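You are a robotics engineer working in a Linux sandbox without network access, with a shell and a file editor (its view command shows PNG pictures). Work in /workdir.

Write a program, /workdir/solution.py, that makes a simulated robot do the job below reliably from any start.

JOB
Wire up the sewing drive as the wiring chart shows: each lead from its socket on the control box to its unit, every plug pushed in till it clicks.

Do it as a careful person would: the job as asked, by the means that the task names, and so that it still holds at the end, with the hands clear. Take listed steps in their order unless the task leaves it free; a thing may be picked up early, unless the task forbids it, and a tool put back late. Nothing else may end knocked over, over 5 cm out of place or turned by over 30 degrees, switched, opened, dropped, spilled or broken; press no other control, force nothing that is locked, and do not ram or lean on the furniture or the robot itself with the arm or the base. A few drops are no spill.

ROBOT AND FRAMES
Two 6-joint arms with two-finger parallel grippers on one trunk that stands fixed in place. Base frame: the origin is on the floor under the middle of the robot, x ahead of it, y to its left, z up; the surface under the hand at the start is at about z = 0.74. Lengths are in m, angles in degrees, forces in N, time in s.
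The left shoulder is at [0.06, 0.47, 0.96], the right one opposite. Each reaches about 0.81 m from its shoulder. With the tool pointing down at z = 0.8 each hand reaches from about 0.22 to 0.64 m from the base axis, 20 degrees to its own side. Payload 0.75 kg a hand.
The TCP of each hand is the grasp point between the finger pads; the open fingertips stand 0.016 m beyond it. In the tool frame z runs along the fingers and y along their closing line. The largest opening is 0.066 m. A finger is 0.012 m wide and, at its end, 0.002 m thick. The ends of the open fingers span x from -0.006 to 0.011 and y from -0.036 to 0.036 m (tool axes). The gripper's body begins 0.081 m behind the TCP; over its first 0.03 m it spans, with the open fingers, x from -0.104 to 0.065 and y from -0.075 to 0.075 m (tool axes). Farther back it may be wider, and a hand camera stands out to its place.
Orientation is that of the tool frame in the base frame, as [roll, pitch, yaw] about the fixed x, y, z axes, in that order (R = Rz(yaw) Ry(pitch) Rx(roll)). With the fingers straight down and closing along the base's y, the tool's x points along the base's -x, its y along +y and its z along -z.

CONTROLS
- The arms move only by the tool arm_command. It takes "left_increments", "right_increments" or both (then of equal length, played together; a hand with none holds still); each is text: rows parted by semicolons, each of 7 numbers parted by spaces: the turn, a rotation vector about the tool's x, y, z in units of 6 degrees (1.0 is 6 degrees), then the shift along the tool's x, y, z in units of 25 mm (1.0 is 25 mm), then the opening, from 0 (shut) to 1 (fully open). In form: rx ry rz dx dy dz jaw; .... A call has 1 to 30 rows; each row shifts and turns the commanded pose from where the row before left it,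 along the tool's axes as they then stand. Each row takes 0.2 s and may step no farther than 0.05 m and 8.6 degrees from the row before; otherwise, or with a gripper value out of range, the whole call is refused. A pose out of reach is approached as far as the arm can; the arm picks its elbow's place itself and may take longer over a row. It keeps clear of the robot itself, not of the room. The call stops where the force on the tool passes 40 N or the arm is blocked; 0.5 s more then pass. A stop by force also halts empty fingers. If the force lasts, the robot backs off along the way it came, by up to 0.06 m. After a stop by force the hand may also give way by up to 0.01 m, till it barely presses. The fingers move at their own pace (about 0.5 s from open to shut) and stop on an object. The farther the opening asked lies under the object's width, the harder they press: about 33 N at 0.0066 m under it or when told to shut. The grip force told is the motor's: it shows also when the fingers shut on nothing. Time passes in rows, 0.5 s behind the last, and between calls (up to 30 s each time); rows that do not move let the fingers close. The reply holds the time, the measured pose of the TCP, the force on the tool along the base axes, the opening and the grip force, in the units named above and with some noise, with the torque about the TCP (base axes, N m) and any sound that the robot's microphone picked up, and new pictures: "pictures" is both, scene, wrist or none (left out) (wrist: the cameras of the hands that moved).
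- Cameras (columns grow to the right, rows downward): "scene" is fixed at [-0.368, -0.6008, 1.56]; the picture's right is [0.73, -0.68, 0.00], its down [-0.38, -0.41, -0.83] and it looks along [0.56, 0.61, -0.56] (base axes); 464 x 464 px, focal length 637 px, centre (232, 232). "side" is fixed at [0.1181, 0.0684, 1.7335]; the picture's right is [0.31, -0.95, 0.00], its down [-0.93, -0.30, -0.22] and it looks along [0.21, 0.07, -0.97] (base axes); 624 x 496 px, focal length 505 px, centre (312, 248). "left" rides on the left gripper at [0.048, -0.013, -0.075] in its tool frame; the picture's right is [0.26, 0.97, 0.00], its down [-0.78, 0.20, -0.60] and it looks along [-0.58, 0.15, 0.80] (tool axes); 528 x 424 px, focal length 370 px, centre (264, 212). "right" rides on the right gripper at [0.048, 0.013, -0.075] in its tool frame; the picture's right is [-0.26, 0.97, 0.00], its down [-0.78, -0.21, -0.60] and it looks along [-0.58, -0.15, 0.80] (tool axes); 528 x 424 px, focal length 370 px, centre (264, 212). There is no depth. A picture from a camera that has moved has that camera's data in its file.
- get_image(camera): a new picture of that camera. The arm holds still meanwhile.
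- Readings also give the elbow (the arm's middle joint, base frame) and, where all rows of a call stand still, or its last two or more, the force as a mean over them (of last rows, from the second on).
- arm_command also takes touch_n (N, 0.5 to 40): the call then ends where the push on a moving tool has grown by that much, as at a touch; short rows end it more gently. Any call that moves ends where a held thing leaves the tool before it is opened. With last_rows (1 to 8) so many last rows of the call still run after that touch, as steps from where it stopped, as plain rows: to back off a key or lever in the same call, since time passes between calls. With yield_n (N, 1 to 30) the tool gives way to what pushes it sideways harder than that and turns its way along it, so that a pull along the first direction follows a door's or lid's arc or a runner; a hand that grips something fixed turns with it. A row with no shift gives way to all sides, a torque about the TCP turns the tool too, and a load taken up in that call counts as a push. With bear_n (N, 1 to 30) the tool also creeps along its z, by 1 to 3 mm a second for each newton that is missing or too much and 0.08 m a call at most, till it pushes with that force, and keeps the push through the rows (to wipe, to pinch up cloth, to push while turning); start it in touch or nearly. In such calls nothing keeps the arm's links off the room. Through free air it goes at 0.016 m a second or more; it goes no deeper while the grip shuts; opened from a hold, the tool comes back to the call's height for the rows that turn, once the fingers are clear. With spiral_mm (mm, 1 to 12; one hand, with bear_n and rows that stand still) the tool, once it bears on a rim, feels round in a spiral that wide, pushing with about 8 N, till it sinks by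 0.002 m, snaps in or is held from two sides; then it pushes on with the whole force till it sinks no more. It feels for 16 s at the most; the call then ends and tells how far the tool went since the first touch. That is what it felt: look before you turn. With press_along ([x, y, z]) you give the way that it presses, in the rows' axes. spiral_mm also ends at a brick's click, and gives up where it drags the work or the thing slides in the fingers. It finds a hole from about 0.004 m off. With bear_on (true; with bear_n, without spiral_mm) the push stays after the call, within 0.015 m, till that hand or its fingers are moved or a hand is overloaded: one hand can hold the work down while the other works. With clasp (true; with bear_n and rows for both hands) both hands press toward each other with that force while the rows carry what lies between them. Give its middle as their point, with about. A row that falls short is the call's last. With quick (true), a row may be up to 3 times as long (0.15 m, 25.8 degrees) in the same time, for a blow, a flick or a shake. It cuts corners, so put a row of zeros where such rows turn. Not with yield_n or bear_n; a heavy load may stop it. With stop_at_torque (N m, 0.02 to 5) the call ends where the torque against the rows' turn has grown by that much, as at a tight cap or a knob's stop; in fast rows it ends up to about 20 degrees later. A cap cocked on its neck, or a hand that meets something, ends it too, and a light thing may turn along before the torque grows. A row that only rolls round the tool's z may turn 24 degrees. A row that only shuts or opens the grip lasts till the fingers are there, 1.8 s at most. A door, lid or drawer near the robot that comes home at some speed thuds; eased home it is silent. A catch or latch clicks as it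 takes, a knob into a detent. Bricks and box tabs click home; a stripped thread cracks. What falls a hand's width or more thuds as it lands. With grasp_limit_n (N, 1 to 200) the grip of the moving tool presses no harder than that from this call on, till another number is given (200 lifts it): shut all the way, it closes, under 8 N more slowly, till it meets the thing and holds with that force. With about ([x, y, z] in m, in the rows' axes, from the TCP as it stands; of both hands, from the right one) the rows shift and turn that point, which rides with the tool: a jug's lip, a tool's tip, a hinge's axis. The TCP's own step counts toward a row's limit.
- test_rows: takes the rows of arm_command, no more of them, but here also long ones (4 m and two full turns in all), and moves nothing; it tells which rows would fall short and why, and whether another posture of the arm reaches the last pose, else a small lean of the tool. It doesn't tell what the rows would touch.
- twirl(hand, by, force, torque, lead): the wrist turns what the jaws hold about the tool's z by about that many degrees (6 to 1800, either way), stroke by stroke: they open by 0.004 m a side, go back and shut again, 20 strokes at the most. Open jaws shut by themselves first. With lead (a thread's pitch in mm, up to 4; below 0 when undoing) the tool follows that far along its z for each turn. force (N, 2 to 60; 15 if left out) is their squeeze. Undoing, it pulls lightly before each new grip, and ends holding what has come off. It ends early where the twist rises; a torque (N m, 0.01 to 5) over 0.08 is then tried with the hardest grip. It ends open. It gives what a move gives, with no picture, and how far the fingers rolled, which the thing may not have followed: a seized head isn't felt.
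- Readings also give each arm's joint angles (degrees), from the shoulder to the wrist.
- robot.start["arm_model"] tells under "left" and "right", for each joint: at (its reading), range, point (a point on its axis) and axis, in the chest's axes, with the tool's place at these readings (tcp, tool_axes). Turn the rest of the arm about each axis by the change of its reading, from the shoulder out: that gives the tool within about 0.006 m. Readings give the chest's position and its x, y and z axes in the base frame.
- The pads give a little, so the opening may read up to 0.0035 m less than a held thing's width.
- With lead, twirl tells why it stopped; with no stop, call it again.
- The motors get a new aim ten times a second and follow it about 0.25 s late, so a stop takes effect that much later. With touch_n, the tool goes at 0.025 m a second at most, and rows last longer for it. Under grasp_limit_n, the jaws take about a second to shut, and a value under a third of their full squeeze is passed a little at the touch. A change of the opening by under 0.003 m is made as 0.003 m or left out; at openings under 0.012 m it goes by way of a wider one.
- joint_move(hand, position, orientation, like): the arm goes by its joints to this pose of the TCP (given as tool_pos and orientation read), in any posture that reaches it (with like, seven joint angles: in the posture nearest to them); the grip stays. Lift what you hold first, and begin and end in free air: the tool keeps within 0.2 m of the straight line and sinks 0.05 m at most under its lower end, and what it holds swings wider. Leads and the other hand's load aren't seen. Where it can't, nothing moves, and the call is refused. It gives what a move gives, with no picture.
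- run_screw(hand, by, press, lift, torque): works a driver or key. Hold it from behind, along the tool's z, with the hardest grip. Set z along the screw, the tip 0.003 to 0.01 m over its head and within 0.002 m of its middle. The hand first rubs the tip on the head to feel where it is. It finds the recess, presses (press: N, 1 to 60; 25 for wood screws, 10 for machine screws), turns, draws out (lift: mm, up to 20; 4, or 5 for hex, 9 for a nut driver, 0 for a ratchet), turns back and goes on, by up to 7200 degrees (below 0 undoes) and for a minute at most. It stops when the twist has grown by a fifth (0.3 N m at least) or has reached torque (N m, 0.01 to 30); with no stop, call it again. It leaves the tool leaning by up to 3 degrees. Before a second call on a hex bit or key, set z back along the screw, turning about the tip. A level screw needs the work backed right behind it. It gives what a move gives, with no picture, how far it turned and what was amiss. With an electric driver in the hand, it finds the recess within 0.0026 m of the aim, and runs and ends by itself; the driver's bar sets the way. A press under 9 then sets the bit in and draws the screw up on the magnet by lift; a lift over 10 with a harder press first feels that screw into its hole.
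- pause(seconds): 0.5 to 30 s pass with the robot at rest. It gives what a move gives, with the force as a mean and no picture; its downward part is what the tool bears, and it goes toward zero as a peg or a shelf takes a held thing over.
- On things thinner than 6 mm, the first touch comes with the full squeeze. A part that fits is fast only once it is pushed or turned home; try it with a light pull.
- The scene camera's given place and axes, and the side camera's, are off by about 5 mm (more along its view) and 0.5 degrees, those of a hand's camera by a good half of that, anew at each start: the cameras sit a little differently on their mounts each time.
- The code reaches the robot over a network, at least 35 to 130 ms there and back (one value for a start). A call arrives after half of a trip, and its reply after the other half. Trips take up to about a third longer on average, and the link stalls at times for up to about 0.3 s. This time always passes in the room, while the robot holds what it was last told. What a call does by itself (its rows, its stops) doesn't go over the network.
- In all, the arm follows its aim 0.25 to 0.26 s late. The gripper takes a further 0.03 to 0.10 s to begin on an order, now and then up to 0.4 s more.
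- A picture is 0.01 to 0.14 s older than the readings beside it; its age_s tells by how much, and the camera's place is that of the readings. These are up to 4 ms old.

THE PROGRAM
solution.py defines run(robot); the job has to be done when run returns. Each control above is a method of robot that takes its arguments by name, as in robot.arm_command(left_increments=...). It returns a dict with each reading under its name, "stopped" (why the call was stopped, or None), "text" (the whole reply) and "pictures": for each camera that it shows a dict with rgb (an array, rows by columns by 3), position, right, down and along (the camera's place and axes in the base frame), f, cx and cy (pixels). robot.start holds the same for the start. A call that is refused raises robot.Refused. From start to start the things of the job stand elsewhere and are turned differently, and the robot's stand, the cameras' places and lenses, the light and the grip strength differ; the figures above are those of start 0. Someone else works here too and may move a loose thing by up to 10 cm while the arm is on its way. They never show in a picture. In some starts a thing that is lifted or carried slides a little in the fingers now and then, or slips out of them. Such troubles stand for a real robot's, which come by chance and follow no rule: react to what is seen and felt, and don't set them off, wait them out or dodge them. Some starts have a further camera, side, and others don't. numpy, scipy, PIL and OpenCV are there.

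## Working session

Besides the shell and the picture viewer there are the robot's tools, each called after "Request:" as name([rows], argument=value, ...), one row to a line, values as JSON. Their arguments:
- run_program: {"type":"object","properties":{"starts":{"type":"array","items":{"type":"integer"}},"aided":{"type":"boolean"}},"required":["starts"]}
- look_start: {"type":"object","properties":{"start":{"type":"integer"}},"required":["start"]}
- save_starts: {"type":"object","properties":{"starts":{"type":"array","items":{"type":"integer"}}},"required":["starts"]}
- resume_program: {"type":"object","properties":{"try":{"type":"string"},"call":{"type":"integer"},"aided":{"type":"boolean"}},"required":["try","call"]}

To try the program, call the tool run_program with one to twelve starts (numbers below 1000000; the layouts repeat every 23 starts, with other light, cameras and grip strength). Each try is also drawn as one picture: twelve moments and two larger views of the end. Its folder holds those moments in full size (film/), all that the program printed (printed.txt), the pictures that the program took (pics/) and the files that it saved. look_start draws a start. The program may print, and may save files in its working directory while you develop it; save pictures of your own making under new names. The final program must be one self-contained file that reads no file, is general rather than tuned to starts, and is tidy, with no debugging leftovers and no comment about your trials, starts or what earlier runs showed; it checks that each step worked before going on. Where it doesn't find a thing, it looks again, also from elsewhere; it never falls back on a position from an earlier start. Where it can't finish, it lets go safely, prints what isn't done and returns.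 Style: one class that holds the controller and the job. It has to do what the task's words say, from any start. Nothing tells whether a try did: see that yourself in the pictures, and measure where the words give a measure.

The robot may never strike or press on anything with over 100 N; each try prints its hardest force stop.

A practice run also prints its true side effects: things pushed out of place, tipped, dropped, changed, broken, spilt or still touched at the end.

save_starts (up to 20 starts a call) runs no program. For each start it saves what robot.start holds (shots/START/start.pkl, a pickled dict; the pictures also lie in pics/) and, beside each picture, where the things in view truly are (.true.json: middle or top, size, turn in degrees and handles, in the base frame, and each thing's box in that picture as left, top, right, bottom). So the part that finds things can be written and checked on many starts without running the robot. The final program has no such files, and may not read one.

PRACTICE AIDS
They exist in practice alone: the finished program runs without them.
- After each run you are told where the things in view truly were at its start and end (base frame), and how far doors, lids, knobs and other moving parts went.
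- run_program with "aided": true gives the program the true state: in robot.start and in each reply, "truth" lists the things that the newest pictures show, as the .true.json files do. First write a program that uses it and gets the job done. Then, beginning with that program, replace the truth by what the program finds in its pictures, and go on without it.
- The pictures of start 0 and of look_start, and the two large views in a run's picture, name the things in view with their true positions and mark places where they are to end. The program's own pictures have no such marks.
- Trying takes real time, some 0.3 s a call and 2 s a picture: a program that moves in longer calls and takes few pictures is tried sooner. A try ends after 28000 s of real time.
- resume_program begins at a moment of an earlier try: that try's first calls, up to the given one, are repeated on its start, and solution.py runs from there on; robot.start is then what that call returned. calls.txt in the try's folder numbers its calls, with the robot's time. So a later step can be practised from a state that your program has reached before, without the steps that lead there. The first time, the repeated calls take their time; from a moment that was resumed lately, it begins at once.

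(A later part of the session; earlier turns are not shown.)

Request:
run_program(starts=[100,101,102,103,104,105,106,107,108,109,110,111])

```text
start 100: the program ran to its end; ended at 938 s after 755 calls; force stops 0; side effects: none; picture: runs/037_start100/film.png
truly, at the start (base frame, m): red lead middle [0.307, 0.172, 0.743]; red plug middle [0.407, 0.219, 0.747], turned -96.0 degrees; red plug middle [0.423, 0.119, 0.747], turned -93.0 degrees; yellow lead middle [0.257, 0.271, 0.744]; yellow plug middle [0.346, 0.355, 0.747], turned -68.0 degrees; yellow plug middle [0.371, 0.267, 0.748], turned -66.0 degrees; green lead middle [0.256, -0.154, 0.743]; green plug middle [0.333, -0.063, 0.747], turned -65.0 degrees; green plug middle [0.376, -0.153, 0.747], turned -65.0 degrees; purple lead middle [0.28, 0.152, 0.744]; purple plug middle [0.396, 0.153, 0.747], turned -111.0 degrees; purple plug middle [0.37, 0.081, 0.747], turned -105.0 degrees
truly, at the end (base frame, m): red lead middle [0.39, 0.234, 0.76]; red plug middle [0.482, 0.349, 0.782], turned -88.0 degrees; red plug middle [0.483, 0.121, 0.782], turned -90.0 degrees; yellow lead middle [0.382, 0.169, 0.76]; yellow plug middle [0.483, 0.26, 0.782], turned -89.0 degrees; yellow plug middle [0.483, 0.079, 0.782], turned -90.0 degrees; green lead middle [0.389, 0.051, 0.763]; green plug middle [0.482, 0.163, 0.782], turned -90.0 degrees; green plug middle [0.482, -0.061, 0.782], turned -88.0 degrees; purple lead middle [0.382, -0.058, 0.762]; purple plug middle [0.483, 0.037, 0.782], turned -89.0 degrees; purple plug middle [0.483, -0.15, 0.782], turned -91.0 degrees; guide roller middle [0.254, 0.487, 0.747], turned -90.0 degrees; keeper plate middle [0.325, 0.513, 0.744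], turned -90.0 degrees; keeper nut middle [0.404, 0.477, 0.749], turned -90.0 degrees; guide roller middle [0.254, 0.545, 0.747], turned -90.0 degrees

start 101: the program ran to its end; ended at 1521 s after 1251 calls; force stops 0; side effects: none; picture: runs/037_start101/film.png
truly, at the start (base frame, m): red lead middle [0.273, 0.145, 0.744]; red plug middle [0.39, 0.165, 0.747], turned -105.0 degrees; red plug middle [0.364, 0.069, 0.747], turned -105.0 degrees; yellow lead middle [0.307, 0.324, 0.743]; yellow plug middle [0.423, 0.351, 0.747], turned -102.0 degrees; yellow plug middle [0.402, 0.253, 0.747], turned -102.0 degrees; green lead middle [0.326, -0.244, 0.743]; green plug middle [0.397, -0.149, 0.747], turned -61.0 degrees; green plug middle [0.445, -0.237, 0.747], turned -61.0 degrees; purple lead middle [0.327, 0.086, 0.743]; purple plug middle [0.446, 0.082, 0.747], turned -116.0 degrees; purple plug middle [0.401, -0.007, 0.747], turned -116.0 degrees; wiring chart middle [0.669, 0.05, 0.873], turned -90.0 degrees; guide roller middle [0.254, 0.437, 0.747], turned -90.0 degrees; keeper nut middle [0.404, 0.427, 0.749], turned -90.0 degrees; keeper plate middle [0.325, 0.463, 0.744], turned -90.0 degrees
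truly, at the end (base frame, m): red lead middle [0.39, 0.188, 0.764]; red plug middle [0.482, 0.3, 0.781], turned -90.0 degrees; red plug middle [0.482, 0.072, 0.783], turned -93.0 degrees; yellow lead middle [0.382, 0.121, 0.761]; yellow plug middle [0.482, 0.21, 0.782], turned -90.0 degrees; yellow plug middle [0.482, 0.03, 0.782], turned -92.0 degrees; green lead middle [0.388, 0.001, 0.764]; green plug middle [0.483, 0.113, 0.782], turned -89.0 degrees; green plug middle [0.482, -0.11, 0.783], turned -90.0 degrees; purple lead middle [0.383, -0.107, 0.76]; purple plug middle [0.483, -0.014, 0.782], turned -89.0 degrees; purple plug middle [0.483, -0.2, 0.782], turned -91.0 degrees; guide roller middle [0.254, 0.437, 0.747], turned -90.0 degrees; keeper plate middle [0.325, 0.463, 0.744], turned -90.0 degrees; guide roller middle [0.254, 0.495, 0.747], turned -90.0 degrees; keeper nut middle [0.404, 0.427, 0.749], turned -90.0 degrees

start 102: the program ran to its end; ended at 1040 s after 898 calls; force stops 0; side effects: none; picture: runs/037_start102/film.png
truly, at the start (base frame, m): red lead middle [0.335, 0.047, 0.743]; red plug middle [0.454, 0.06, 0.747], turned -109.0 degrees; red plug middle [0.422, -0.035, 0.747], turned -109.0 degrees; yellow lead middle [0.354, 0.227, 0.743]; yellow plug middle [0.469, 0.258, 0.747], turned -99.0 degrees; yellow plug middle [0.453, 0.16, 0.747], turned -99.0 degrees; green lead middle [0.271, -0.223, 0.745]; green plug middle [0.381, -0.229, 0.748], turned -119.0 degrees; green plug middle [0.354, -0.314, 0.747], turned -118.0 degrees; purple lead middle [0.317, -0.142, 0.743]; purple plug middle [0.415, -0.077, 0.747], turned -81.0 degrees; purple plug middle [0.433, -0.174, 0.747], turned -83.0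 degrees; guide roller middle [0.254, 0.337, 0.747], turned -90.0 degrees; keeper plate middle [0.325, 0.363, 0.744], turned -90.0 degrees; guide roller middle [0.254, 0.395, 0.747], turned -90.0 degrees; wiring chart middle [0.675, -0.052, 0.873], turned -90.0 degrees
truly, at the end (base frame, m): red lead middle [0.391, 0.085, 0.762]; red plug middle [0.482, 0.2, 0.782], turned -89.0 degrees; red plug middle [0.482, -0.029, 0.782], turned -89.0 degrees; yellow lead middle [0.382, 0.016, 0.76]; yellow plug middle [0.483, 0.11, 0.782], turned -90.0 degrees; yellow plug middle [0.482, -0.071, 0.782], turned -91.0 degrees; green lead middle [0.388, -0.096, 0.766]; green plug middle [0.482, 0.014, 0.783], turned -93.0 degrees; green plug middle [0.481, -0.21, 0.782], turned -90.0 degrees; purple lead middle [0.383, -0.207, 0.761]; purple plug middle [0.482, -0.114, 0.782], turned -88.0 degrees; purple plug middle [0.482, -0.3, 0.782], turned -90.0 degrees; black lock pin middle [0.365, 0.453, 0.771], turned -90.0 degrees; guide roller middle [0.254, 0.337, 0.747], turned -90.0 degrees; guide roller middle [0.254, 0.395, 0.747], turned -90.0 degrees; keeper plate middle [0.325, 0.363, 0.744], turned -90.0 degrees

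start 103: the program ran to its end; ended at 1149 s after 959 calls; force stops 0; side effects: none; picture: runs/037_start103/film.png
truly, at the start (base frame, m): red lead middle [0.262, -0.081, 0.743]; red plug middle [0.375, -0.057, 0.747], turned -102.0 degrees; red plug middle [0.362, -0.148, 0.747], turned -102.0 degrees; yellow lead middle [0.285, 0.16, 0.743]; yellow plug middle [0.405, 0.161, 0.747], turned -114.0 degrees; yellow plug middle [0.364, 0.07, 0.747], turned -114.0 degrees; green lead middle [0.331, -0.296, 0.743]; green plug middle [0.446, -0.266, 0.747], turned -101.0 degrees; green plug middle [0.428, -0.365, 0.747], turned -101.0 degrees; purple lead middle [0.316, -0.111, 0.744]; purple plug middle [0.43, -0.146, 0.747], turned -130.0 degrees; purple plug middle [0.366, -0.22, 0.747], turned -134.0 degrees; keeper nut middle [0.404, 0.277, 0.749], turned -90.0 degrees; guide roller middle [0.254, 0.287, 0.747], turned -90.0 degrees; keeper plate middle [0.325, 0.313, 0.744], turned -90.0 degrees; arm handle middle [0.469, 0.333, 0.771], turned -90.0 degrees
truly, at the end (base frame, m): red lead middle [0.389, 0.032, 0.763]; red plug middle [0.482, 0.149, 0.782], turned -87.0 degrees; red plug middle [0.483, -0.078, 0.782], turned -91.0 degrees; yellow lead middle [0.382, -0.032, 0.762]; yellow plug middle [0.483, 0.06, 0.782], turned -90.0 degrees; yellow plug middle [0.483, -0.121, 0.782], turned -90.0 degrees; green lead middle [0.388, -0.148, 0.763]; green plug middle [0.482, -0.038, 0.782], turned -88.0 degrees; green plug middle [0.482, -0.26, 0.782], turned -90.0 degrees; purple lead middle [0.383, -0.258, 0.76]; purple plug middle [0.483, -0.163, 0.782], turned -89.0 degrees; purple plug middle [0.482, -0.35, 0.782],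 turned -91.0 degrees; green stop pin middle [0.409, 0.403, 0.78], turned -90.0 degrees; guide roller middle [0.254, 0.345, 0.747], turned -90.0 degrees; keeper plate middle [0.325, 0.313, 0.744], turned -90.0 degrees; guide roller middle [0.254, 0.287, 0.747], turned -90.0 degrees

start 104: the program ran to its end; ended at 823 s after 699 calls; force stops 0; side effects: none; picture: runs/037_start104/film.png
truly, at the start (base frame, m): red lead middle [0.26, 0.086, 0.744]; red plug middle [0.38, 0.085, 0.747], turned -116.0 degrees; red plug middle [0.336, -0.005, 0.747], turned -115.0 degrees; yellow lead middle [0.329, 0.251, 0.743]; yellow plug middle [0.446, 0.228, 0.747], turned -126.0 degrees; yellow plug middle [0.387, 0.147, 0.747], turned -126.0 degrees; green lead middle [0.265, -0.198, 0.743]; green plug middle [0.37, -0.143, 0.747], turned -87.0 degrees; green plug middle [0.375, -0.242, 0.747], turned -87.0 degrees; purple lead middle [0.291, 0.007, 0.743]; purple plug middle [0.411, 0.007, 0.747], turned -115.0 degrees; purple plug middle [0.369, -0.084, 0.747], turned -115.0 degrees; keeper nut middle [0.404, 0.427, 0.749], turned -90.0 degrees; wiring chart middle [0.669, 0.05, 0.873], turned -90.0 degrees; guide roller middle [0.254, 0.437, 0.747], turned -90.0 degrees; arm handle middle [0.469, 0.483, 0.771], turned -90.0 degrees
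truly, at the end (base frame, m): red lead middle [0.389, 0.185, 0.764]; red plug middle [0.483, 0.3, 0.782], turned -89.0 degrees; red plug middle [0.483, 0.071, 0.782], turned -90.0 degrees; yellow lead middle [0.382, 0.119, 0.76]; yellow plug middle [0.483, 0.21, 0.782], turned -89.0 degrees; yellow plug middle [0.482, 0.03, 0.782], turned -92.0 degrees; green lead middle [0.387, 0.002, 0.765]; green plug middle [0.482, 0.113, 0.782], turned -89.0 degrees; green plug middle [0.482, -0.11, 0.782], turned -91.0 degrees; purple lead middle [0.382, -0.107, 0.762]; purple plug middle [0.483, -0.014, 0.782], turned -88.0 degrees; purple plug middle [0.482, -0.2, 0.782], turned -91.0 degrees; guide roller middle [0.254, 0.437, 0.747], turned -90.0 degrees; keeper plate middle [0.325, 0.463, 0.744], turned -90.0 degrees; keeper nut middle [0.404, 0.427, 0.749], turned -90.0 degrees; guide roller middle [0.254, 0.495, 0.747], turned -90.0 degrees

start 105: the program ran to its end; ended at 983 s after 848 calls; force stops 0; side effects: none; picture: runs/037_start105/film.png
truly, at the start (base frame, m): red lead middle [0.28, -0.104, 0.744]; red plug middle [0.334, 0.008, 0.748], turned -48.0 degrees; red plug middle [0.393, -0.079, 0.747], turned -51.0 degrees; yellow lead middle [0.295, 0.215, 0.743]; yellow plug middle [0.413, 0.199, 0.747], turned -122.0 degrees; yellow plug middle [0.36, 0.115, 0.747], turned -122.0 degrees; green lead middle [0.326, -0.393, 0.743]; green plug middle [0.39, -0.292, 0.747], turned -57.0 degrees; green plug middle [0.444, -0.376, 0.747], turned -57.0 degrees; purple lead middle [0.312, -0.087, 0.744]; purple plug middle [0.426, -0.035, 0.747], turned -89.0 degrees; purple plug middle [0.416, -0.142, 0.748], turned -90.0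 degrees; keeper nut middle [0.404, 0.277, 0.749], turned -90.0 degrees; guide roller middle [0.254, 0.287, 0.747], turned -90.0 degrees; keeper plate middle [0.325, 0.313, 0.744], turned -90.0 degrees; keeper nut middle [0.404, 0.333, 0.749], turned -90.0 degrees
truly, at the end (base frame, m): red lead middle [0.391, 0.034, 0.759]; red plug middle [0.483, 0.15, 0.782], turned -89.0 degrees; red plug middle [0.483, -0.079, 0.782], turned -90.0 degrees; yellow lead middle [0.382, -0.03, 0.763]; yellow plug middle [0.482, 0.06, 0.783], turned -91.0 degrees; yellow plug middle [0.482, -0.121, 0.781], turned -91.0 degrees; green lead middle [0.389, -0.148, 0.76]; green plug middle [0.483, -0.037, 0.781], turned -88.0 degrees; green plug middle [0.483, -0.26, 0.782], turned -90.0 degrees; purple lead middle [0.382, -0.257, 0.761]; purple plug middle [0.483, -0.163, 0.782], turned -89.0 degrees; purple plug middle [0.482, -0.349, 0.782], turned -92.0 degrees; guide roller middle [0.254, 0.345, 0.747], turned -90.0 degrees; guide roller middle [0.254, 0.403, 0.747], turned -90.0 degrees; guide roller middle [0.254, 0.287, 0.747], turned -90.0 degrees; keeper plate middle [0.325, 0.313, 0.744], turned -90.0 degrees

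start 106: the program ran to its end; ended at 1144 s after 938 calls; force stops 0; side effects: none; picture: runs/037_start106/film.png
truly, at the start (base frame, m): red lead middle [0.301, 0.163, 0.744]; red plug middle [0.421, 0.16, 0.747], turned -116.0 degrees; red plug middle [0.37, 0.06, 0.748], turned -124.0 degrees; yellow lead middle [0.255, 0.286, 0.743]; yellow plug middle [0.361, 0.341, 0.747], turned -87.0 degrees; yellow plug middle [0.366, 0.241, 0.747], turned -87.0 degrees; green lead middle [0.291, -0.198, 0.743]; green plug middle [0.4, -0.15, 0.747], turned -91.0 degrees; green plug middle [0.398, -0.25, 0.747], turned -91.0 degrees; purple lead middle [0.333, 0.048, 0.743]; purple plug middle [0.447, 0.074, 0.747], turned -104.0 degrees; purple plug middle [0.43, -0.025, 0.747], turned -103.0 degrees; wiring chart middle [0.678, 0.047, 0.873], turned -90.0 degrees
truly, at the end (base frame, m): red lead middle [0.39, 0.184, 0.76]; red plug middle [0.482, 0.3, 0.781], turned -90.0 degrees; red plug middle [0.483, 0.071, 0.782], turned -90.0 degrees; yellow lead middle [0.382, 0.118, 0.76]; yellow plug middle [0.483, 0.21, 0.782], turned -89.0 degrees; yellow plug middle [0.483, 0.029, 0.782], turned -90.0 degrees; green lead middle [0.389, 0.001, 0.762]; green plug middle [0.483, 0.113, 0.782], turned -89.0 degrees; green plug middle [0.483, -0.11, 0.782], turned -90.0 degrees; purple lead middle [0.383, -0.106, 0.76]; purple plug middle [0.482, -0.013, 0.782], turned -90.0 degrees; purple plug middle [0.483, -0.2, 0.782], turned -91.0 degrees; guide roller middle [0.254, 0.437, 0.747], turned -90.0 degrees; keeper plate middle [0.325, 0.463, 0.744], turned -90.0 degrees; keeper nut middle [0.404, 0.427, 0.749], turned -90.0 degrees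; guide roller middle [0.254, 0.495, 0.747], turned -90.0 degrees

start 107: the program ran to its end; ended at 964 s after 772 calls; force stops 0; side effects: none; picture: runs/037_start107/film.png
truly, at the start (base frame, m): red lead middle [0.336, -0.082, 0.744]; red plug middle [0.437, -0.02, 0.747], turned -82.0 degrees; red plug middle [0.449, -0.119, 0.747], turned -85.0 degrees; yellow lead middle [0.293, 0.113, 0.743]; yellow plug middle [0.411, 0.126, 0.747], turned -109.0 degrees; yellow plug middle [0.379, 0.031, 0.747], turned -109.0 degrees; green lead middle [0.319, -0.233, 0.743]; green plug middle [0.438, -0.234, 0.747], turned -115.0 degrees; green plug middle [0.395, -0.325, 0.747], turned -115.0 degrees; purple lead middle [0.338, -0.118, 0.743]; purple plug middle [0.442, -0.06, 0.747], turned -86.0 degrees; purple plug middle [0.449, -0.16, 0.747], turned -85.0 degrees; guide roller middle [0.254, 0.337, 0.747], turned -90.0 degrees; keeper nut middle [0.404, 0.327, 0.749], turned -90.0 degrees; keeper plate middle [0.325, 0.363, 0.744], turned -90.0 degrees; guide roller middle [0.254, 0.395, 0.747], turned -90.0 degrees
truly, at the end (base frame, m): red lead middle [0.391, 0.084, 0.76]; red plug middle [0.482, 0.2, 0.782], turned -89.0 degrees; red plug middle [0.483, -0.03, 0.782], turned -88.0 degrees; yellow lead middle [0.381, 0.019, 0.765]; yellow plug middle [0.483, 0.11, 0.782], turned -89.0 degrees; yellow plug middle [0.482, -0.071, 0.782], turned -90.0 degrees; green lead middle [0.387, -0.1, 0.765]; green plug middle [0.483, 0.013, 0.782], turned -89.0 degrees; green plug middle [0.481, -0.209, 0.782], turned -92.0 degrees; purple lead middle [0.383, -0.208, 0.76]; purple plug middle [0.483, -0.114, 0.782], turned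 -88.0 degrees; purple plug middle [0.482, -0.3, 0.782], turned -90.0 degrees; black lock pin middle [0.365, 0.453, 0.771], turned -90.0 degrees; guide roller middle [0.254, 0.337, 0.747], turned -90.0 degrees; guide roller middle [0.254, 0.395, 0.747], turned -90.0 degrees; keeper plate middle [0.325, 0.363, 0.744], turned -90.0 degrees

start 108: the program ran to its end; ended at 959 s after 811 calls; force stops 0; side effects: none; picture: runs/037_start108/film.png
truly, at the start (base frame, m): red lead middle [0.343, 0.11, 0.743]; red plug middle [0.445, 0.171, 0.747], turned -84.0 degrees; red plug middle [0.455, 0.071, 0.747], turned -84.0 degrees; yellow lead middle [0.335, 0.285, 0.743]; yellow plug middle [0.446, 0.329, 0.747], turned -93.0 degrees; yellow plug middle [0.44, 0.229, 0.747], turned -93.0 degrees; green lead middle [0.315, -0.126, 0.743]; green plug middle [0.432, -0.149, 0.747], turned -125.0 degrees; green plug middle [0.374, -0.23, 0.747], turned -126.0 degrees; purple lead middle [0.273, -0.002, 0.743]; purple plug middle [0.391, 0.016, 0.747], turned -105.0 degrees; purple plug middle [0.365, -0.077, 0.747], turned -106.0 degrees; guide roller middle [0.254, 0.437, 0.747], turned -90.0 degrees; keeper nut middle [0.404, 0.427, 0.749], turned -90.0 degrees; keeper plate middle [0.325, 0.463, 0.744], turned -90.0 degrees
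truly, at the end (base frame, m): red lead middle [0.391, 0.185, 0.76]; red plug middle [0.483, 0.3, 0.782], turned -89.0 degrees; red plug middle [0.483, 0.071, 0.781], turned -90.0 degrees; yellow lead middle [0.382, 0.114, 0.76]; yellow plug middle [0.481, 0.21, 0.781], turned -90.0 degrees; yellow plug middle [0.483, 0.029, 0.782], turned -91.0 degrees; green lead middle [0.388, 0.002, 0.766]; green plug middle [0.483, 0.113, 0.782], turned -89.0 degrees; green plug middle [0.483, -0.11, 0.783], turned -89.0 degrees; purple lead middle [0.383, -0.107, 0.76]; purple plug middle [0.483, -0.014, 0.782], turned -89.0 degrees; purple plug middle [0.483, -0.2, 0.782], turned -91.0 degrees; guide roller middle [0.254, 0.437, 0.747], turned -90.0 degrees; keeper plate middle [0.325, 0.463, 0.744], turned -90.0 degrees; keeper nut middle [0.404, 0.427, 0.749], turned -90.0 degrees; guide roller middle [0.254, 0.495, 0.747], turned -90.0 degrees

start 109: the program ran to its end; ended at 1095 s after 920 calls; force stops 0; side effects: none; picture: runs/037_start109/film.png
truly, at the start (base frame, m): red lead middle [0.267, 0.022, 0.744]; red plug middle [0.385, 0.044, 0.747], turned -101.0 degrees; red plug middle [0.363, -0.028, 0.747], turned -91.0 degrees; yellow lead middle [0.282, 0.275, 0.743]; yellow plug middle [0.38, 0.344, 0.747], turned -80.0 degrees; yellow plug middle [0.398, 0.245, 0.747], turned -80.0 degrees; green lead middle [0.282, -0.162, 0.743]; green plug middle [0.394, -0.121, 0.747], turned -95.0 degrees; green plug middle [0.386, -0.221, 0.747], turned -95.0 degrees; purple lead middle [0.269, 0.054, 0.743]; purple plug middle [0.376, 0.104, 0.747], turned -89.0 degrees; purple plug middle [0.379, 0.005, 0.747], turned -92.0 degrees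; wiring chart middle [0.619, 0.05, 0.873], turned -90.0 degrees
truly, at the end (base frame, m): red lead middle [0.34, 0.185, 0.76]; red plug middle [0.433, 0.3, 0.782], turned -89.0 degrees; red plug middle [0.433, 0.072, 0.782], turned -91.0 degrees; yellow lead middle [0.331, 0.121, 0.762]; yellow plug middle [0.433, 0.21, 0.782], turned -89.0 degrees; yellow plug middle [0.432, 0.03, 0.781], turned -93.0 degrees; green lead middle [0.339, 0.003, 0.762]; green plug middle [0.432, 0.112, 0.782], turned -88.0 degrees; green plug middle [0.432, -0.11, 0.782], turned -91.0 degrees; purple lead middle [0.333, -0.107, 0.761]; purple plug middle [0.432, -0.013, 0.782], turned -89.0 degrees; purple plug middle [0.433, -0.2, 0.782], turned -91.0 degrees; keeper nut middle [0.354, 0.427, 0.749], turned -90.0 degrees; guide roller middle [0.204, 0.437, 0.747], turned -90.0 degrees; keeper plate middle [0.275, 0.463, 0.744], turned -90.0 degrees; keeper nut middle [0.354, 0.483, 0.749], turned -90.0 degrees

start 110: the program ran to its end; ended at 972 s after 818 calls; force stops 0; side effects: none; picture: runs/037_start110/film.png
truly, at the start (base frame, m): red lead middle [0.301, 0.196, 0.744]; red plug middle [0.415, 0.225, 0.747], turned -101.0 degrees; red plug middle [0.398, 0.127, 0.747], turned -100.0 degrees; yellow lead middle [0.326, 0.257, 0.743]; yellow plug middle [0.443, 0.283, 0.747], turned -102.0 degrees; yellow plug middle [0.421, 0.185, 0.747], turned -103.0 degrees; green lead middle [0.263, 0.005, 0.743]; green plug middle [0.381, 0.027, 0.747], turned -104.0 degrees; green plug middle [0.356, -0.07, 0.747], turned -104.0 degrees; purple lead middle [0.337, 0.01, 0.744]; purple plug middle [0.452, 0.042, 0.747], turned -99.0 degrees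; purple plug middle [0.436, -0.056, 0.747], turned -99.0 degrees; keeper nut middle [0.404, 0.477, 0.749], turned -90.0 degrees; arm handle middle [0.469, 0.533, 0.771], turned -90.0 degrees; keeper nut middle [0.404, 0.533, 0.749], turned -90.0 degrees; keeper plate middle [0.325, 0.513, 0.744], turned -90.0 degrees
truly, at the end (base frame, m): red lead middle [0.389, 0.234, 0.764]; red plug middle [0.482, 0.349, 0.782], turned -88.0 degrees; red plug middle [0.483, 0.121, 0.782], turned -90.0 degrees; yellow lead middle [0.382, 0.169, 0.761]; yellow plug middle [0.482, 0.259, 0.782], turned -88.0 degrees; yellow plug middle [0.482, 0.08, 0.782], turned -92.0 degrees; green lead middle [0.388, 0.051, 0.766]; green plug middle [0.482, 0.163, 0.782], turned -89.0 degrees; green plug middle [0.482, -0.061, 0.783], turned -89.0 degrees; purple lead middle [0.382, -0.057, 0.763]; purple plug middle [0.483, 0.037, 0.782], turned -90.0 degrees; purple plug middle [0.483, -0.15, 0.782], turned -90.0 degrees; keeper plate middle [0.325, 0.513, 0.744], turned -90.0 degrees; keeper nut middle [0.404, 0.477, 0.749], turned -90.0 degrees; guide roller middle [0.254, 0.545, 0.747], turned -90.0 degrees; keeper nut middle [0.404, 0.533, 0.749], turned -90.0 degrees

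start 111: the program ran to its end; ended at 1139 s after 903 calls; force stops 0; side effects: none; picture: runs/037_start111/film.png
truly, at the start (base frame, m): red lead middle [0.3, -0.081, 0.743]; red plug middle [0.423, -0.075, 0.747], turned -112.0 degrees; red plug middle [0.376, -0.167, 0.747], turned -109.0 degrees; yellow lead middle [0.316, 0.162, 0.743]; yellow plug middle [0.424, 0.211, 0.747], turned -90.0 degrees; yellow plug middle [0.424, 0.111, 0.747], turned -90.0 degrees; green lead middle [0.348, -0.313, 0.743]; green plug middle [0.466, -0.301, 0.747], turned -109.0 degrees; green plug middle [0.434, -0.395, 0.747], turned -109.0 degrees; purple lead middle [0.289, -0.072, 0.744]; purple plug middle [0.381, -0.019, 0.747], turned -91.0 degrees; purple plug middle [0.412, -0.099, 0.747], turned -82.0 degrees; keeper nut middle [0.404, 0.277, 0.749], turned -90.0 degrees; guide roller middle [0.254, 0.287, 0.747], turned -90.0 degrees; keeper plate middle [0.325, 0.313, 0.744], turned -90.0 degrees; arm handle middle [0.469, 0.333, 0.771], turned -90.0 degrees
truly, at the end (base frame, m): red lead middle [0.391, 0.033, 0.76]; red plug middle [0.482, 0.149, 0.782], turned -88.0 degrees; red plug middle [0.482, -0.079, 0.782], turned -89.0 degrees; yellow lead middle [0.382, -0.031, 0.762]; yellow plug middle [0.482, 0.06, 0.782], turned -90.0 degrees; yellow plug middle [0.482, -0.121, 0.782], turned -89.0 degrees; green lead middle [0.388, -0.149, 0.763]; green plug middle [0.482, -0.038, 0.782], turned -88.0 degrees; green plug middle [0.482, -0.26, 0.783], turned -90.0 degrees; purple lead middle [0.383, -0.254, 0.76]; purple plug middle [0.482, -0.163, 0.782], turned -90.0 degrees; purple plug middle [0.482, -0.349, 0.782], turned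 -92.0 degrees; black lock pin middle [0.365, 0.403, 0.771], turned -90.0 degrees; green stop pin middle [0.409, 0.403, 0.78], turned -90.0 degrees; guide roller middle [0.254, 0.345, 0.747], turned -90.0 degrees; guide roller middle [0.254, 0.403, 0.747], turned -90.0 degrees
```

```bash
cd /workdir; cmp solution.py dev/sew_v11.py && echo same; ls runs | tail -15; for d in runs/037_*; do echo "$d: $(wc -c < $d/printed.txt) bytes printed; $(wc -l < $d/calls.txt) calls"; done; ls runs/037_start101
```

```text
same
035_start5
036_start10
036_start16
037_start100
037_start101
037_start102
037_start103
037_start104
037_start105
037_start106
037_start107
037_start108
037_start109
037_start110
037_start111
runs/037_start100: 0 bytes printed; 755 calls
runs/037_start101: 0 bytes printed; 1251 calls
runs/037_start102: 0 bytes printed; 898 calls
runs/037_start103: 0 bytes printed; 959 calls
runs/037_start104: 0 bytes printed; 699 calls
runs/037_start105: 0 bytes printed; 848 calls
runs/037_start106: 0 bytes printed; 938 calls
runs/037_start107: 0 bytes printed; 772 calls
runs/037_start108: 0 bytes printed; 811 calls
runs/037_start109: 0 bytes printed; 920 calls
runs/037_start110: 0 bytes printed; 818 calls
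runs/037_start111: 0 bytes printed; 903 calls
calls.txt
film
film.png
pics
printed.txt
solution.py
```

```bash
cd /workdir; sed -n 1,330p solution.py
```

```text
"""Wire up the sewing drive: four leads, each from its socket on the control box to its unit.

The hand cameras survey the drive, which finds its sockets and calibrates both arms, and read the wiring chart.
Then, step by step, the table is looked over and one plug is either laid out of the way or pushed home till it
clicks. At the end each socket is checked from close by and the hands are parked.
"""
from itertools import combinations, permutations, product
from types import SimpleNamespace

import cv2
import numpy as np
from scipy.ndimage import maximum_filter
from scipy.optimize import least_squares
from scipy.spatial import cKDTree
from scipy.spatial.transform import Rotation

# Lengths are in m; constants and tool attitudes are in degrees, joint angles in radians.
SIDE = {"left": 1.0, "right": -1.0}
TABLE = 0.74
UP = np.array([0.0, 0.0, 1.0])

# The arm, from the waist to the wrist's roll: its safe range, the dead band that friction leaves
# round each joint's aim, and the sag of that band's middle.
JOINT_RANGE = np.radians([[-120, -60, 28, -120, 16, -168], [120, 67, 150, 120, 115, 168]])
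PLAY = np.radians([0.55, 1.45, 0.9, 0.4, 0.4, 0.6])
SAG = np.radians([0.0, 0.5, 0.0, 0.0, 0.15, 0.0])
# The joints' stiffness (N m per rad), and how far the waist may lag before the arm counts as blocked.
STIFFNESS = np.array([70.0, 250.0, 210.0, 40.0, 120.0, 15.0])
WAIST_LAG = np.radians(7.2)
# Likely size of an arm's errors: the joints' offsets, its camera's turn and shift, and the gears' backlash.
ERROR_SIZE = np.r_[np.radians([1, 1, 1, 3, 1.5, 2.5]), [np.radians(0.25)] * 3, [0.003] * 3, [np.radians(0.12)] * 6]
OFFSETS, EYE_TURN, EYE_SHIFT, BACKLASH = slice(0, 6), slice(6, 9), slice(9, 12), slice(12, 18)

# The opening at its widest, to let a plug go and on a plug; where the fingertips and a held plug are from the TCP.
JAW_SPAN, RELEASE_WIDTH, GRIP_WIDTH = 0.066, 0.024, 0.0135
TIP_Z, GRIP_POINT = 0.016, np.array([0.0026, 0.0, 0.011])
# A finger's rear, front, inner and outer face: where each is at the tip, and how it slopes behind it.
FINGER = np.array([[0.0082, 0.202], [-0.0016, -0.351], [0.0, 0.096], [0.002, 0.436]])
# The gripper behind the fingers, as boxes in the tool's frame: rail, hand camera, front housing, wrist.
GRIPPER = (((-0.03, 0.018), (-0.075, 0.075), (-0.10, -0.072)), ((0.035, 0.065), (-0.03, 0.03), (-0.095, -0.07)),
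           ((-0.12, -0.06), (-0.03, 0.03), (-0.14, -0.095)), ((-0.04, 0.03), (-0.03, 0.03), (-0.23, -0.13)))

# The robot's own deck, as a box in the base frame.
DECK = ([-0.3, -0.7, 0.0], [0.175, 0.7, 0.85])

# Each lead's hue (degrees) and saturation.
HUES = {"green": (148, 0.45), "red": (-3, 0.68), "yellow": (50, 0.67), "purple": (262, 0.46)}

# The drive, first the control box and then the units: each socket's place along the row (to the left
# of the box's middle), and how bright its housing is beside its metal ring.
SOCKET_Z = TABLE + 0.042
SOCKETS = {"A": (0.063, 1.3), "B": (0.021, 1.3), "C": (-0.021, 1.3), "D": (-0.063, 1.3),
           "MOTOR": (0.25, 0.0), "TREADLE": (0.16, 0.5), "FOOT LIFT": (-0.16, 0.2), "LAMP": (-0.25, 1.3)}
# What stands on the table, as boxes in the row's frame (near, far, right, left, top): the control box,
# the chart's foot and face, the neighbouring workplace, and each unit's housing, knob and feet.
FIXTURES = [(0.0, 0.10, -0.088, 0.088, 0.85), (0.085, 0.5, -0.5, 0.5, 0.87), (0.12, 0.5, -0.5, 0.9, 1.02),
            (-0.5, 0.5, 0.36, 0.9, 0.80)]
FIXTURES += [(near, 0.06, along - half, along + half, top) for along in (-0.25, -0.16, 0.16, 0.25)
             for near, half, top in ((0.0, 0.025, 0.812), (0.01, 0.02, 0.875), (0.01, 0.04, 0.75))]

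# The wiring chart: how far behind the faces and how high the middle of its rows is, and how far it leans back.
CHART_DEPTH, CHART_Z, CHART_LEAN = 0.187, TABLE + 0.154, 34.0

# A plug: the radius of its coloured body, its black relief and its pin along its axis, from its middle.
PIN_TIP, PIN_LENGTH, PLUG_RADIUS = 0.026, 0.009, 0.0075
BODY = ((-0.0132, 0.0062), (-0.0114, 0.0074), (0.0163, 0.00726), (0.017, 0.006))
RELIEF = ((-0.0251, 0.003), (-0.0132, 0.0049))
PIN = ((PIN_TIP, 0.0025),)
PLUG_Z = TABLE + PLUG_RADIUS
CORD_Z, CORD_LENGTH = TABLE + 0.0025, 0.35
# A wired lead's cord makes an arch: how far in front of the faces it begins, and its depth plus half its width.
ARCH_FOOT, ARCH_SIZE = 0.042, 0.23

# How far over a plug a hand waits, and the detours (back, up) that it may take on its way.
HOVER = 0.055
DETOURS = ((0, 0), (0.02, 0.01), (0, 0.03), (0.03, 0.04), (0.06, 0.03), (0.02, 0.08), (0.07, 0.08), (0.05, 0.13))

# The top view of the table: 1 mm cells, x down the rows and y along the columns.
MAP_CORNER, MAP_SHAPE = np.array([0.15, -0.55, PLUG_Z]), (450, 1100)


def unit(vectors):
    return vectors / np.linalg.norm(vectors, axis=-1, keepdims=True)


def turn(vector):
    return Rotation.from_rotvec(vector).as_matrix()


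def turn_of(matrix):
    return Rotation.from_matrix(matrix).as_rotvec()


def attitude(yaw=0.0, lean=0.0, roll=0.0):
    """Tool axes with the fingers down, leant forward, rolled to the left and turned to a heading."""
    angles = np.stack(np.broadcast_arrays(180.0 - np.asarray(lean), roll, yaw), axis=-1)
    return Rotation.from_euler("yxz", angles, degrees=True).as_matrix()


def heading_vector(yaw):
    return np.stack(np.broadcast_arrays(np.cos(np.radians(yaw)), np.sin(np.radians(yaw)), 0.0), axis=-1)


def heading_of(vector):
    return np.degrees(np.arctan2(vector[..., 1], vector[..., 0]))


def options(*ranges):
    """All combinations of the values, as one array for each range."""
    return np.array(list(product(*ranges)), float).T


def turned(axes, points):
    """Each point turned by its axes."""
    return (axes @ points[..., None])[..., 0]


def box_gap(points, low, high):
    return np.linalg.norm(points - np.clip(points, low, high), axis=-1)


def cheapest(choices):
    return min(choices, key=lambda choice: choice.cost)


def socket_pattern(housing, pitch, blur):
    """What a socket looks like from the front: a dark hole in a metal ring in its housing."""
    half = int(0.0061 / pitch)
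    fine = (np.arange(5 * (2 * half + 1)) - 5 * half - 2) * pitch / 5
    radius = np.hypot(*np.meshgrid(fine, fine))
    levels = np.select([radius < 0.0031, radius < 0.0039], [0.0, 1.0], housing).astype(np.float32)
    levels = cv2.GaussianBlur(levels, (0, 0), min(blur, 0.0005) * 5 / pitch)
    return cv2.resize(levels, (2 * half + 1,) * 2, interpolation=cv2.INTER_AREA)


def lettering(text, height):
    """Dark, bold capitals of this height in pixels, with a white margin."""
    ink = cv2.putText(np.zeros((140, 900), np.uint8), text, (20, 110), cv2.FONT_HERSHEY_SIMPLEX, 3.0, 255, 12)
    left, top, columns, rows = cv2.boundingRect(ink)
    size = round(1.2 * height * columns / rows), round(height)
    ink = cv2.resize(ink[top:top + rows, left:left + columns], size, interpolation=cv2.INTER_AREA)
    return cv2.GaussianBlur(255 - np.pad(ink, ((3, 3), (6, 6))).astype(np.float32), (0, 0), 1.5)


def likeness_to(pattern, face, free):
    """How much each spot of a picture looks like a pattern; NaN where it is hidden."""
    if free.any():
        face = np.where(free > 0, face, np.median(face[free > 0]))
    face = np.pad(face, [(size // 2, (size - 1) // 2) for size in pattern.shape], mode="edge")
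    seen = cv2.blur(free.astype(np.float32), pattern.shape[::-1]) > 0.8
    return np.where(seen, cv2.matchTemplate(face, pattern, cv2.TM_CCOEFF_NORMED), np.nan)


def peak_of(score):
    """Column and row of a map's highest value, to a fraction of a cell."""
    row, column = np.array(np.unravel_index(score[1:-1, 1:-1].argmax(), np.array(score.shape) - 2)) + 1
    triples = score[row, column - 1:column + 2], score[row - 1:row + 2, column]
    return np.array([column, row]) + [np.clip((a - c) / min(2 * (a - 2 * b + c), -1e-9), -1, 1) for a, b, c in triples]


def finger_faces(width, back):
    """Where a finger's rear, front, inner and outer faces are so far behind its tip."""
    rear, front, inner, outer = (tip + slope * back for tip, slope in FINGER)
    return rear, front, inner + width / 2, outer + width / 2


def finger_corners(width, back):
    """Both fingers' corners (inner rear, inner front, outer front, outer rear) so far behind the tips."""
    rear, front, inner, outer = finger_faces(width, back)
    finger = np.c_[[rear, front, front, rear], [inner, inner, outer, outer], np.full(4, TIP_Z - back)]
    return np.array([finger, finger * [1, -1, 1]])


def gripper_points(width):
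    """Points all over the gripper, in the tool's frame."""
    corners = np.array([finger_corners(width, back) for back in np.arange(0.0, 0.073, 0.008)])
    fingers = np.linspace(corners[:, :, ::2], corners[:, :, 1::2], 4).reshape(-1, 3)
    return np.vstack([fingers] + [options(np.linspace(*x, 3), np.linspace(*y, 5), z).T for x, y, z in GRIPPER])


def intrusion(points, tcp, axes, width):
    """For each pose, how much of these points lies in or between the fingers; about 3 for a cord under their tips."""
    x, y, z = np.moveaxis((points - tcp[:, None]) @ axes, -1, 0)
    rear, front, _, outer = finger_faces(width[:, None], TIP_Z - z)
    inside = np.minimum.reduce([rear - x, x - front, outer - np.abs(y), 3 * (TIP_Z - z)])
    return np.maximum(inside + 0.001, 0).sum(axis=1) / 0.08


def plug_points(plug, shape):
    """Rings of points on a part of a plug."""
    side = unit(np.cross(plug.axis, UP))
    angles = np.linspace(0, 2 * np.pi, 32, endpoint=False)[:, None]
    ring = np.cos(angles) * side + np.sin(angles) * np.cross(side, plug.axis)
    return np.vstack([plug.centre + along * plug.axis + radius * ring for along, radius in shape])


def cord_end(plug):
    return plug.centre + RELIEF[0][0] * plug.axis


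def course_between(one, other):
    """The least bent line that a cord takes between two plugs (the first may be many), and its bending energy."""
    start, end = (cord_end(plug)[..., :2] @ [[1], [1j]] for plug in (one, other))
    first, last = (np.angle(way[..., :2] @ [[1], [1j]] / (end - start)) for way in (-one.axis, other.axis))
    share = (np.arange(14) + 0.5) / 14
    # The cord's heading turns evenly from end to end, plus two waves that are sized so that it gets there.
    angles, waves = first + (last - first) * share, np.sin(np.pi * np.outer([1, 2], share))
    for _ in range(12):
        pieces = np.exp(1j * angles) * CORD_LENGTH / len(share)
        miss = np.abs(end - start) - pieces.sum(axis=-1, keepdims=True)
        slopes = 1j * pieces @ waves.T
        area = (np.conj(slopes[..., :1]) * slopes[..., 1:]).imag
        sizes = (np.conj(miss) * slopes[..., ::-1] * [1, -1]).imag * area / (area**2 + 1e-6)
        angles = angles + np.clip(sizes, -0.4, 0.4) @ waves
    line = start + np.cumsum(np.insert(pieces, 0, 0, axis=-1), axis=-1) * np.exp(1j * np.angle(end - start))
    line = np.stack([line.real, line.imag, np.full(line.shape, CORD_Z)], axis=-1)
    tips = [np.broadcast_to(plug.centre + PIN_TIP * plug.axis, one.centre.shape)[..., None, :] for plug in (one, other)]
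    return np.concatenate([tips[0], line, tips[1]], axis=-2), len(share) * (np.diff(angles)**2).sum(axis=-1)


def crossings(lines, other):
    """How often each piece of these lines crosses another line, seen from above."""
    one, other = lines[..., :2] @ [[1], [1j]], other[:, :2] @ [1, 1j]
    beside_one = (np.conj(np.diff(one, axis=-2)) * (other - one[..., :-1, :])).imag > 0
    beside_other = (np.conj(np.diff(other)) * (one - other[:-1])).imag > 0
    return (np.diff(beside_one, axis=-1) & np.diff(beside_other, axis=-2)).sum(axis=-1)


def holding(axis, yaw, roll):
    """Tool axes that give a direction in the tool's frame this heading, level, with the hand rolled about it."""
    up = unit(axis[2] * axis - UP)
    angles = np.stack(np.broadcast_arrays(roll, yaw), axis=-1)
    return Rotation.from_euler("xz", angles, degrees=True).as_matrix() @ np.array([axis, np.cross(up, axis), up])


def map_pixels(points):
    return (points - MAP_CORNER)[..., 1::-1] * 1000 + 0.5


def fill_hull(mask, pixels, value):
    cv2.fillConvexPoly(mask, cv2.convexHull(np.clip(pixels, -1e4, 1e4).astype(np.int32)), value)


def widened(mask, margin):
    return cv2.dilate(mask.astype(np.uint8), np.ones((2 * margin + 1,) * 2, np.uint8))


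def sample(image, pixels):
    """Image values at pixel positions (an array of rows of them); zero outside."""
    at = (pixels - 0.5).astype(np.float32)
    return cv2.remap(image, at[..., 0], at[..., 1], cv2.INTER_LINEAR)


def find_edges(inside, pixels, normals, reach):
    """Where the map `inside` falls off most steeply along each outward normal, and by how much."""
    steps = np.arange(-reach - 1, reach + 1.1, 0.5)
    profile = sample(inside, pixels[:, None] + steps[:, None] * normals[:, None])
    drop = profile[:, :-4] - profile[:, 4:]
    best = np.clip(drop.argmax(axis=1), 1, drop.shape[1] - 2)
    before, peak, after = (drop[np.arange(len(best)), best + k] for k in (-1, 0, 1))
    fraction = np.clip((before - after) / np.minimum(2 * (before - 2 * peak + after), -1e-6), -1, 1)
    return pixels + (steps[best + 2] + 0.5 * fraction)[:, None] * normals, peak


class Job:
    """The controller of both arms, what their cameras have seen, and the job."""

    def __init__(self, robot):
        self.robot = robot
        self.now = robot.start
        self.clicks = 0
        self.dice = np.random.default_rng(0)
        self.arms = {}
        for hand in SIDE:
            self.set_up_arm(hand)
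        # The survey: its views, the features matched between them, and the sockets sighted in them.
        self.survey_views, self.matches, self.sightings = [], [], []
        # The row's place (x, y, heading) and its sockets. Each counts the failed steps with its plug (in all, and
        # in a row) and the steps that brought the plug nearer, and keeps the spots at which the plug was laid down.
        self.row = np.zeros(3)
        self.sockets = {name: SimpleNamespace(name=name, along=along, housing=housing, colour=None, wired=False,
                                              setbacks=0, misses=0, moves=0, made_room=False, spots=[])
                        for name, (along, housing) in SOCKETS.items()}
        # The last look over the table: its views, the loose plugs, how each lead runs and which leads lie on it.
        self.views, self.plugs, self.courses, self.pinned_by = [], [], {}, {}
        self.blank_looks = 0
        # The lead that is to be wired next, and how many steps have gone into clearing the way for each.
        self.lead_in_work = None
        self.clearings = dict.fromkeys(HUES, 0)

    # ---- Kinematics ----

    def set_up_arm(self, hand):
        """Take an arm's lengths from its model, and its camera's nominal mount and lens from the first picture."""
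        model = self.now["arm_model"][hand]
        points = np.array(model["point"])
        upper = points[3] - points[1]
        self.arms[hand] = arm = SimpleNamespace(
            shoulder=points[1] + self.now["chest position"],
            upper=np.linalg.norm(upper),
            crook=np.arctan2(np.hypot(*upper[:2]), upper[2]) - np.radians(model["at"][1]),
            fore=np.linalg.norm(points[5] - points[3]),
            hand=np.linalg.norm(model["tcp"] - points[5]),
            error=np.zeros_like(ERROR_SIZE), sag=SAG.copy(), play=PLAY.copy(), way=np.zeros(6),
            jaw=1.0, finger_edges=None, white=None, held=None)
        arm.aim = self.read_joints(hand)
        tcp, axes = self.forward(hand, arm.aim)
        picture = self.now["pictures"][hand]
        arm.eye = (picture["position"] - tcp) @ axes
        arm.eye_axes = axes.T @ self.picture_axes(picture)
        arm.f, arm.centre = picture["f"], np.array([picture["cx"], picture["cy"]])

    def forward(self, hand, joints):
        """The TCP and the tool's axes at these joint angles (one set or many)."""
        arm = self.arms[hand]
        waist, shoulder, elbow = np.moveaxis(joints[..., :3], -1, 0)
        upper = Rotation.from_euler("ZY", np.stack([waist, shoulder + arm.crook], axis=-1))
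        fore = Rotation.from_euler("ZY", np.stack([waist, shoulder + elbow], axis=-1))
        axes = (fore * Rotation.from_euler("ZYZ", joints[..., 3:])).as_matrix()
        return arm.shoulder + upper.apply(UP * arm.upper) + fore.apply(UP * arm.fore) + axes[..., 2] * arm.hand, axes

    def inverse(self, hand, tcp, axes):
        """Joint angles for these poses; a pose too far away gets a straight elbow."""
        arm = self.arms[hand]
        wrist = tcp - axes[..., 2] * arm.hand - arm.shoulder
        x, y, z = np.moveaxis(wrist, -1, 0)
        span = np.linalg.norm(wrist, axis=-1)
        bend = np.arccos(np.clip((span**2 - arm.upper**2 - arm.fore**2) / (2 * arm.upper * arm.fore), -1, 1))
        rise = np.arctan2(np.hypot(x, y), z) - np.arctan2(arm.fore * np.sin(bend), arm.upper + arm.fore * np.cos(bend))
        waist = np.arctan2(y, x)
```

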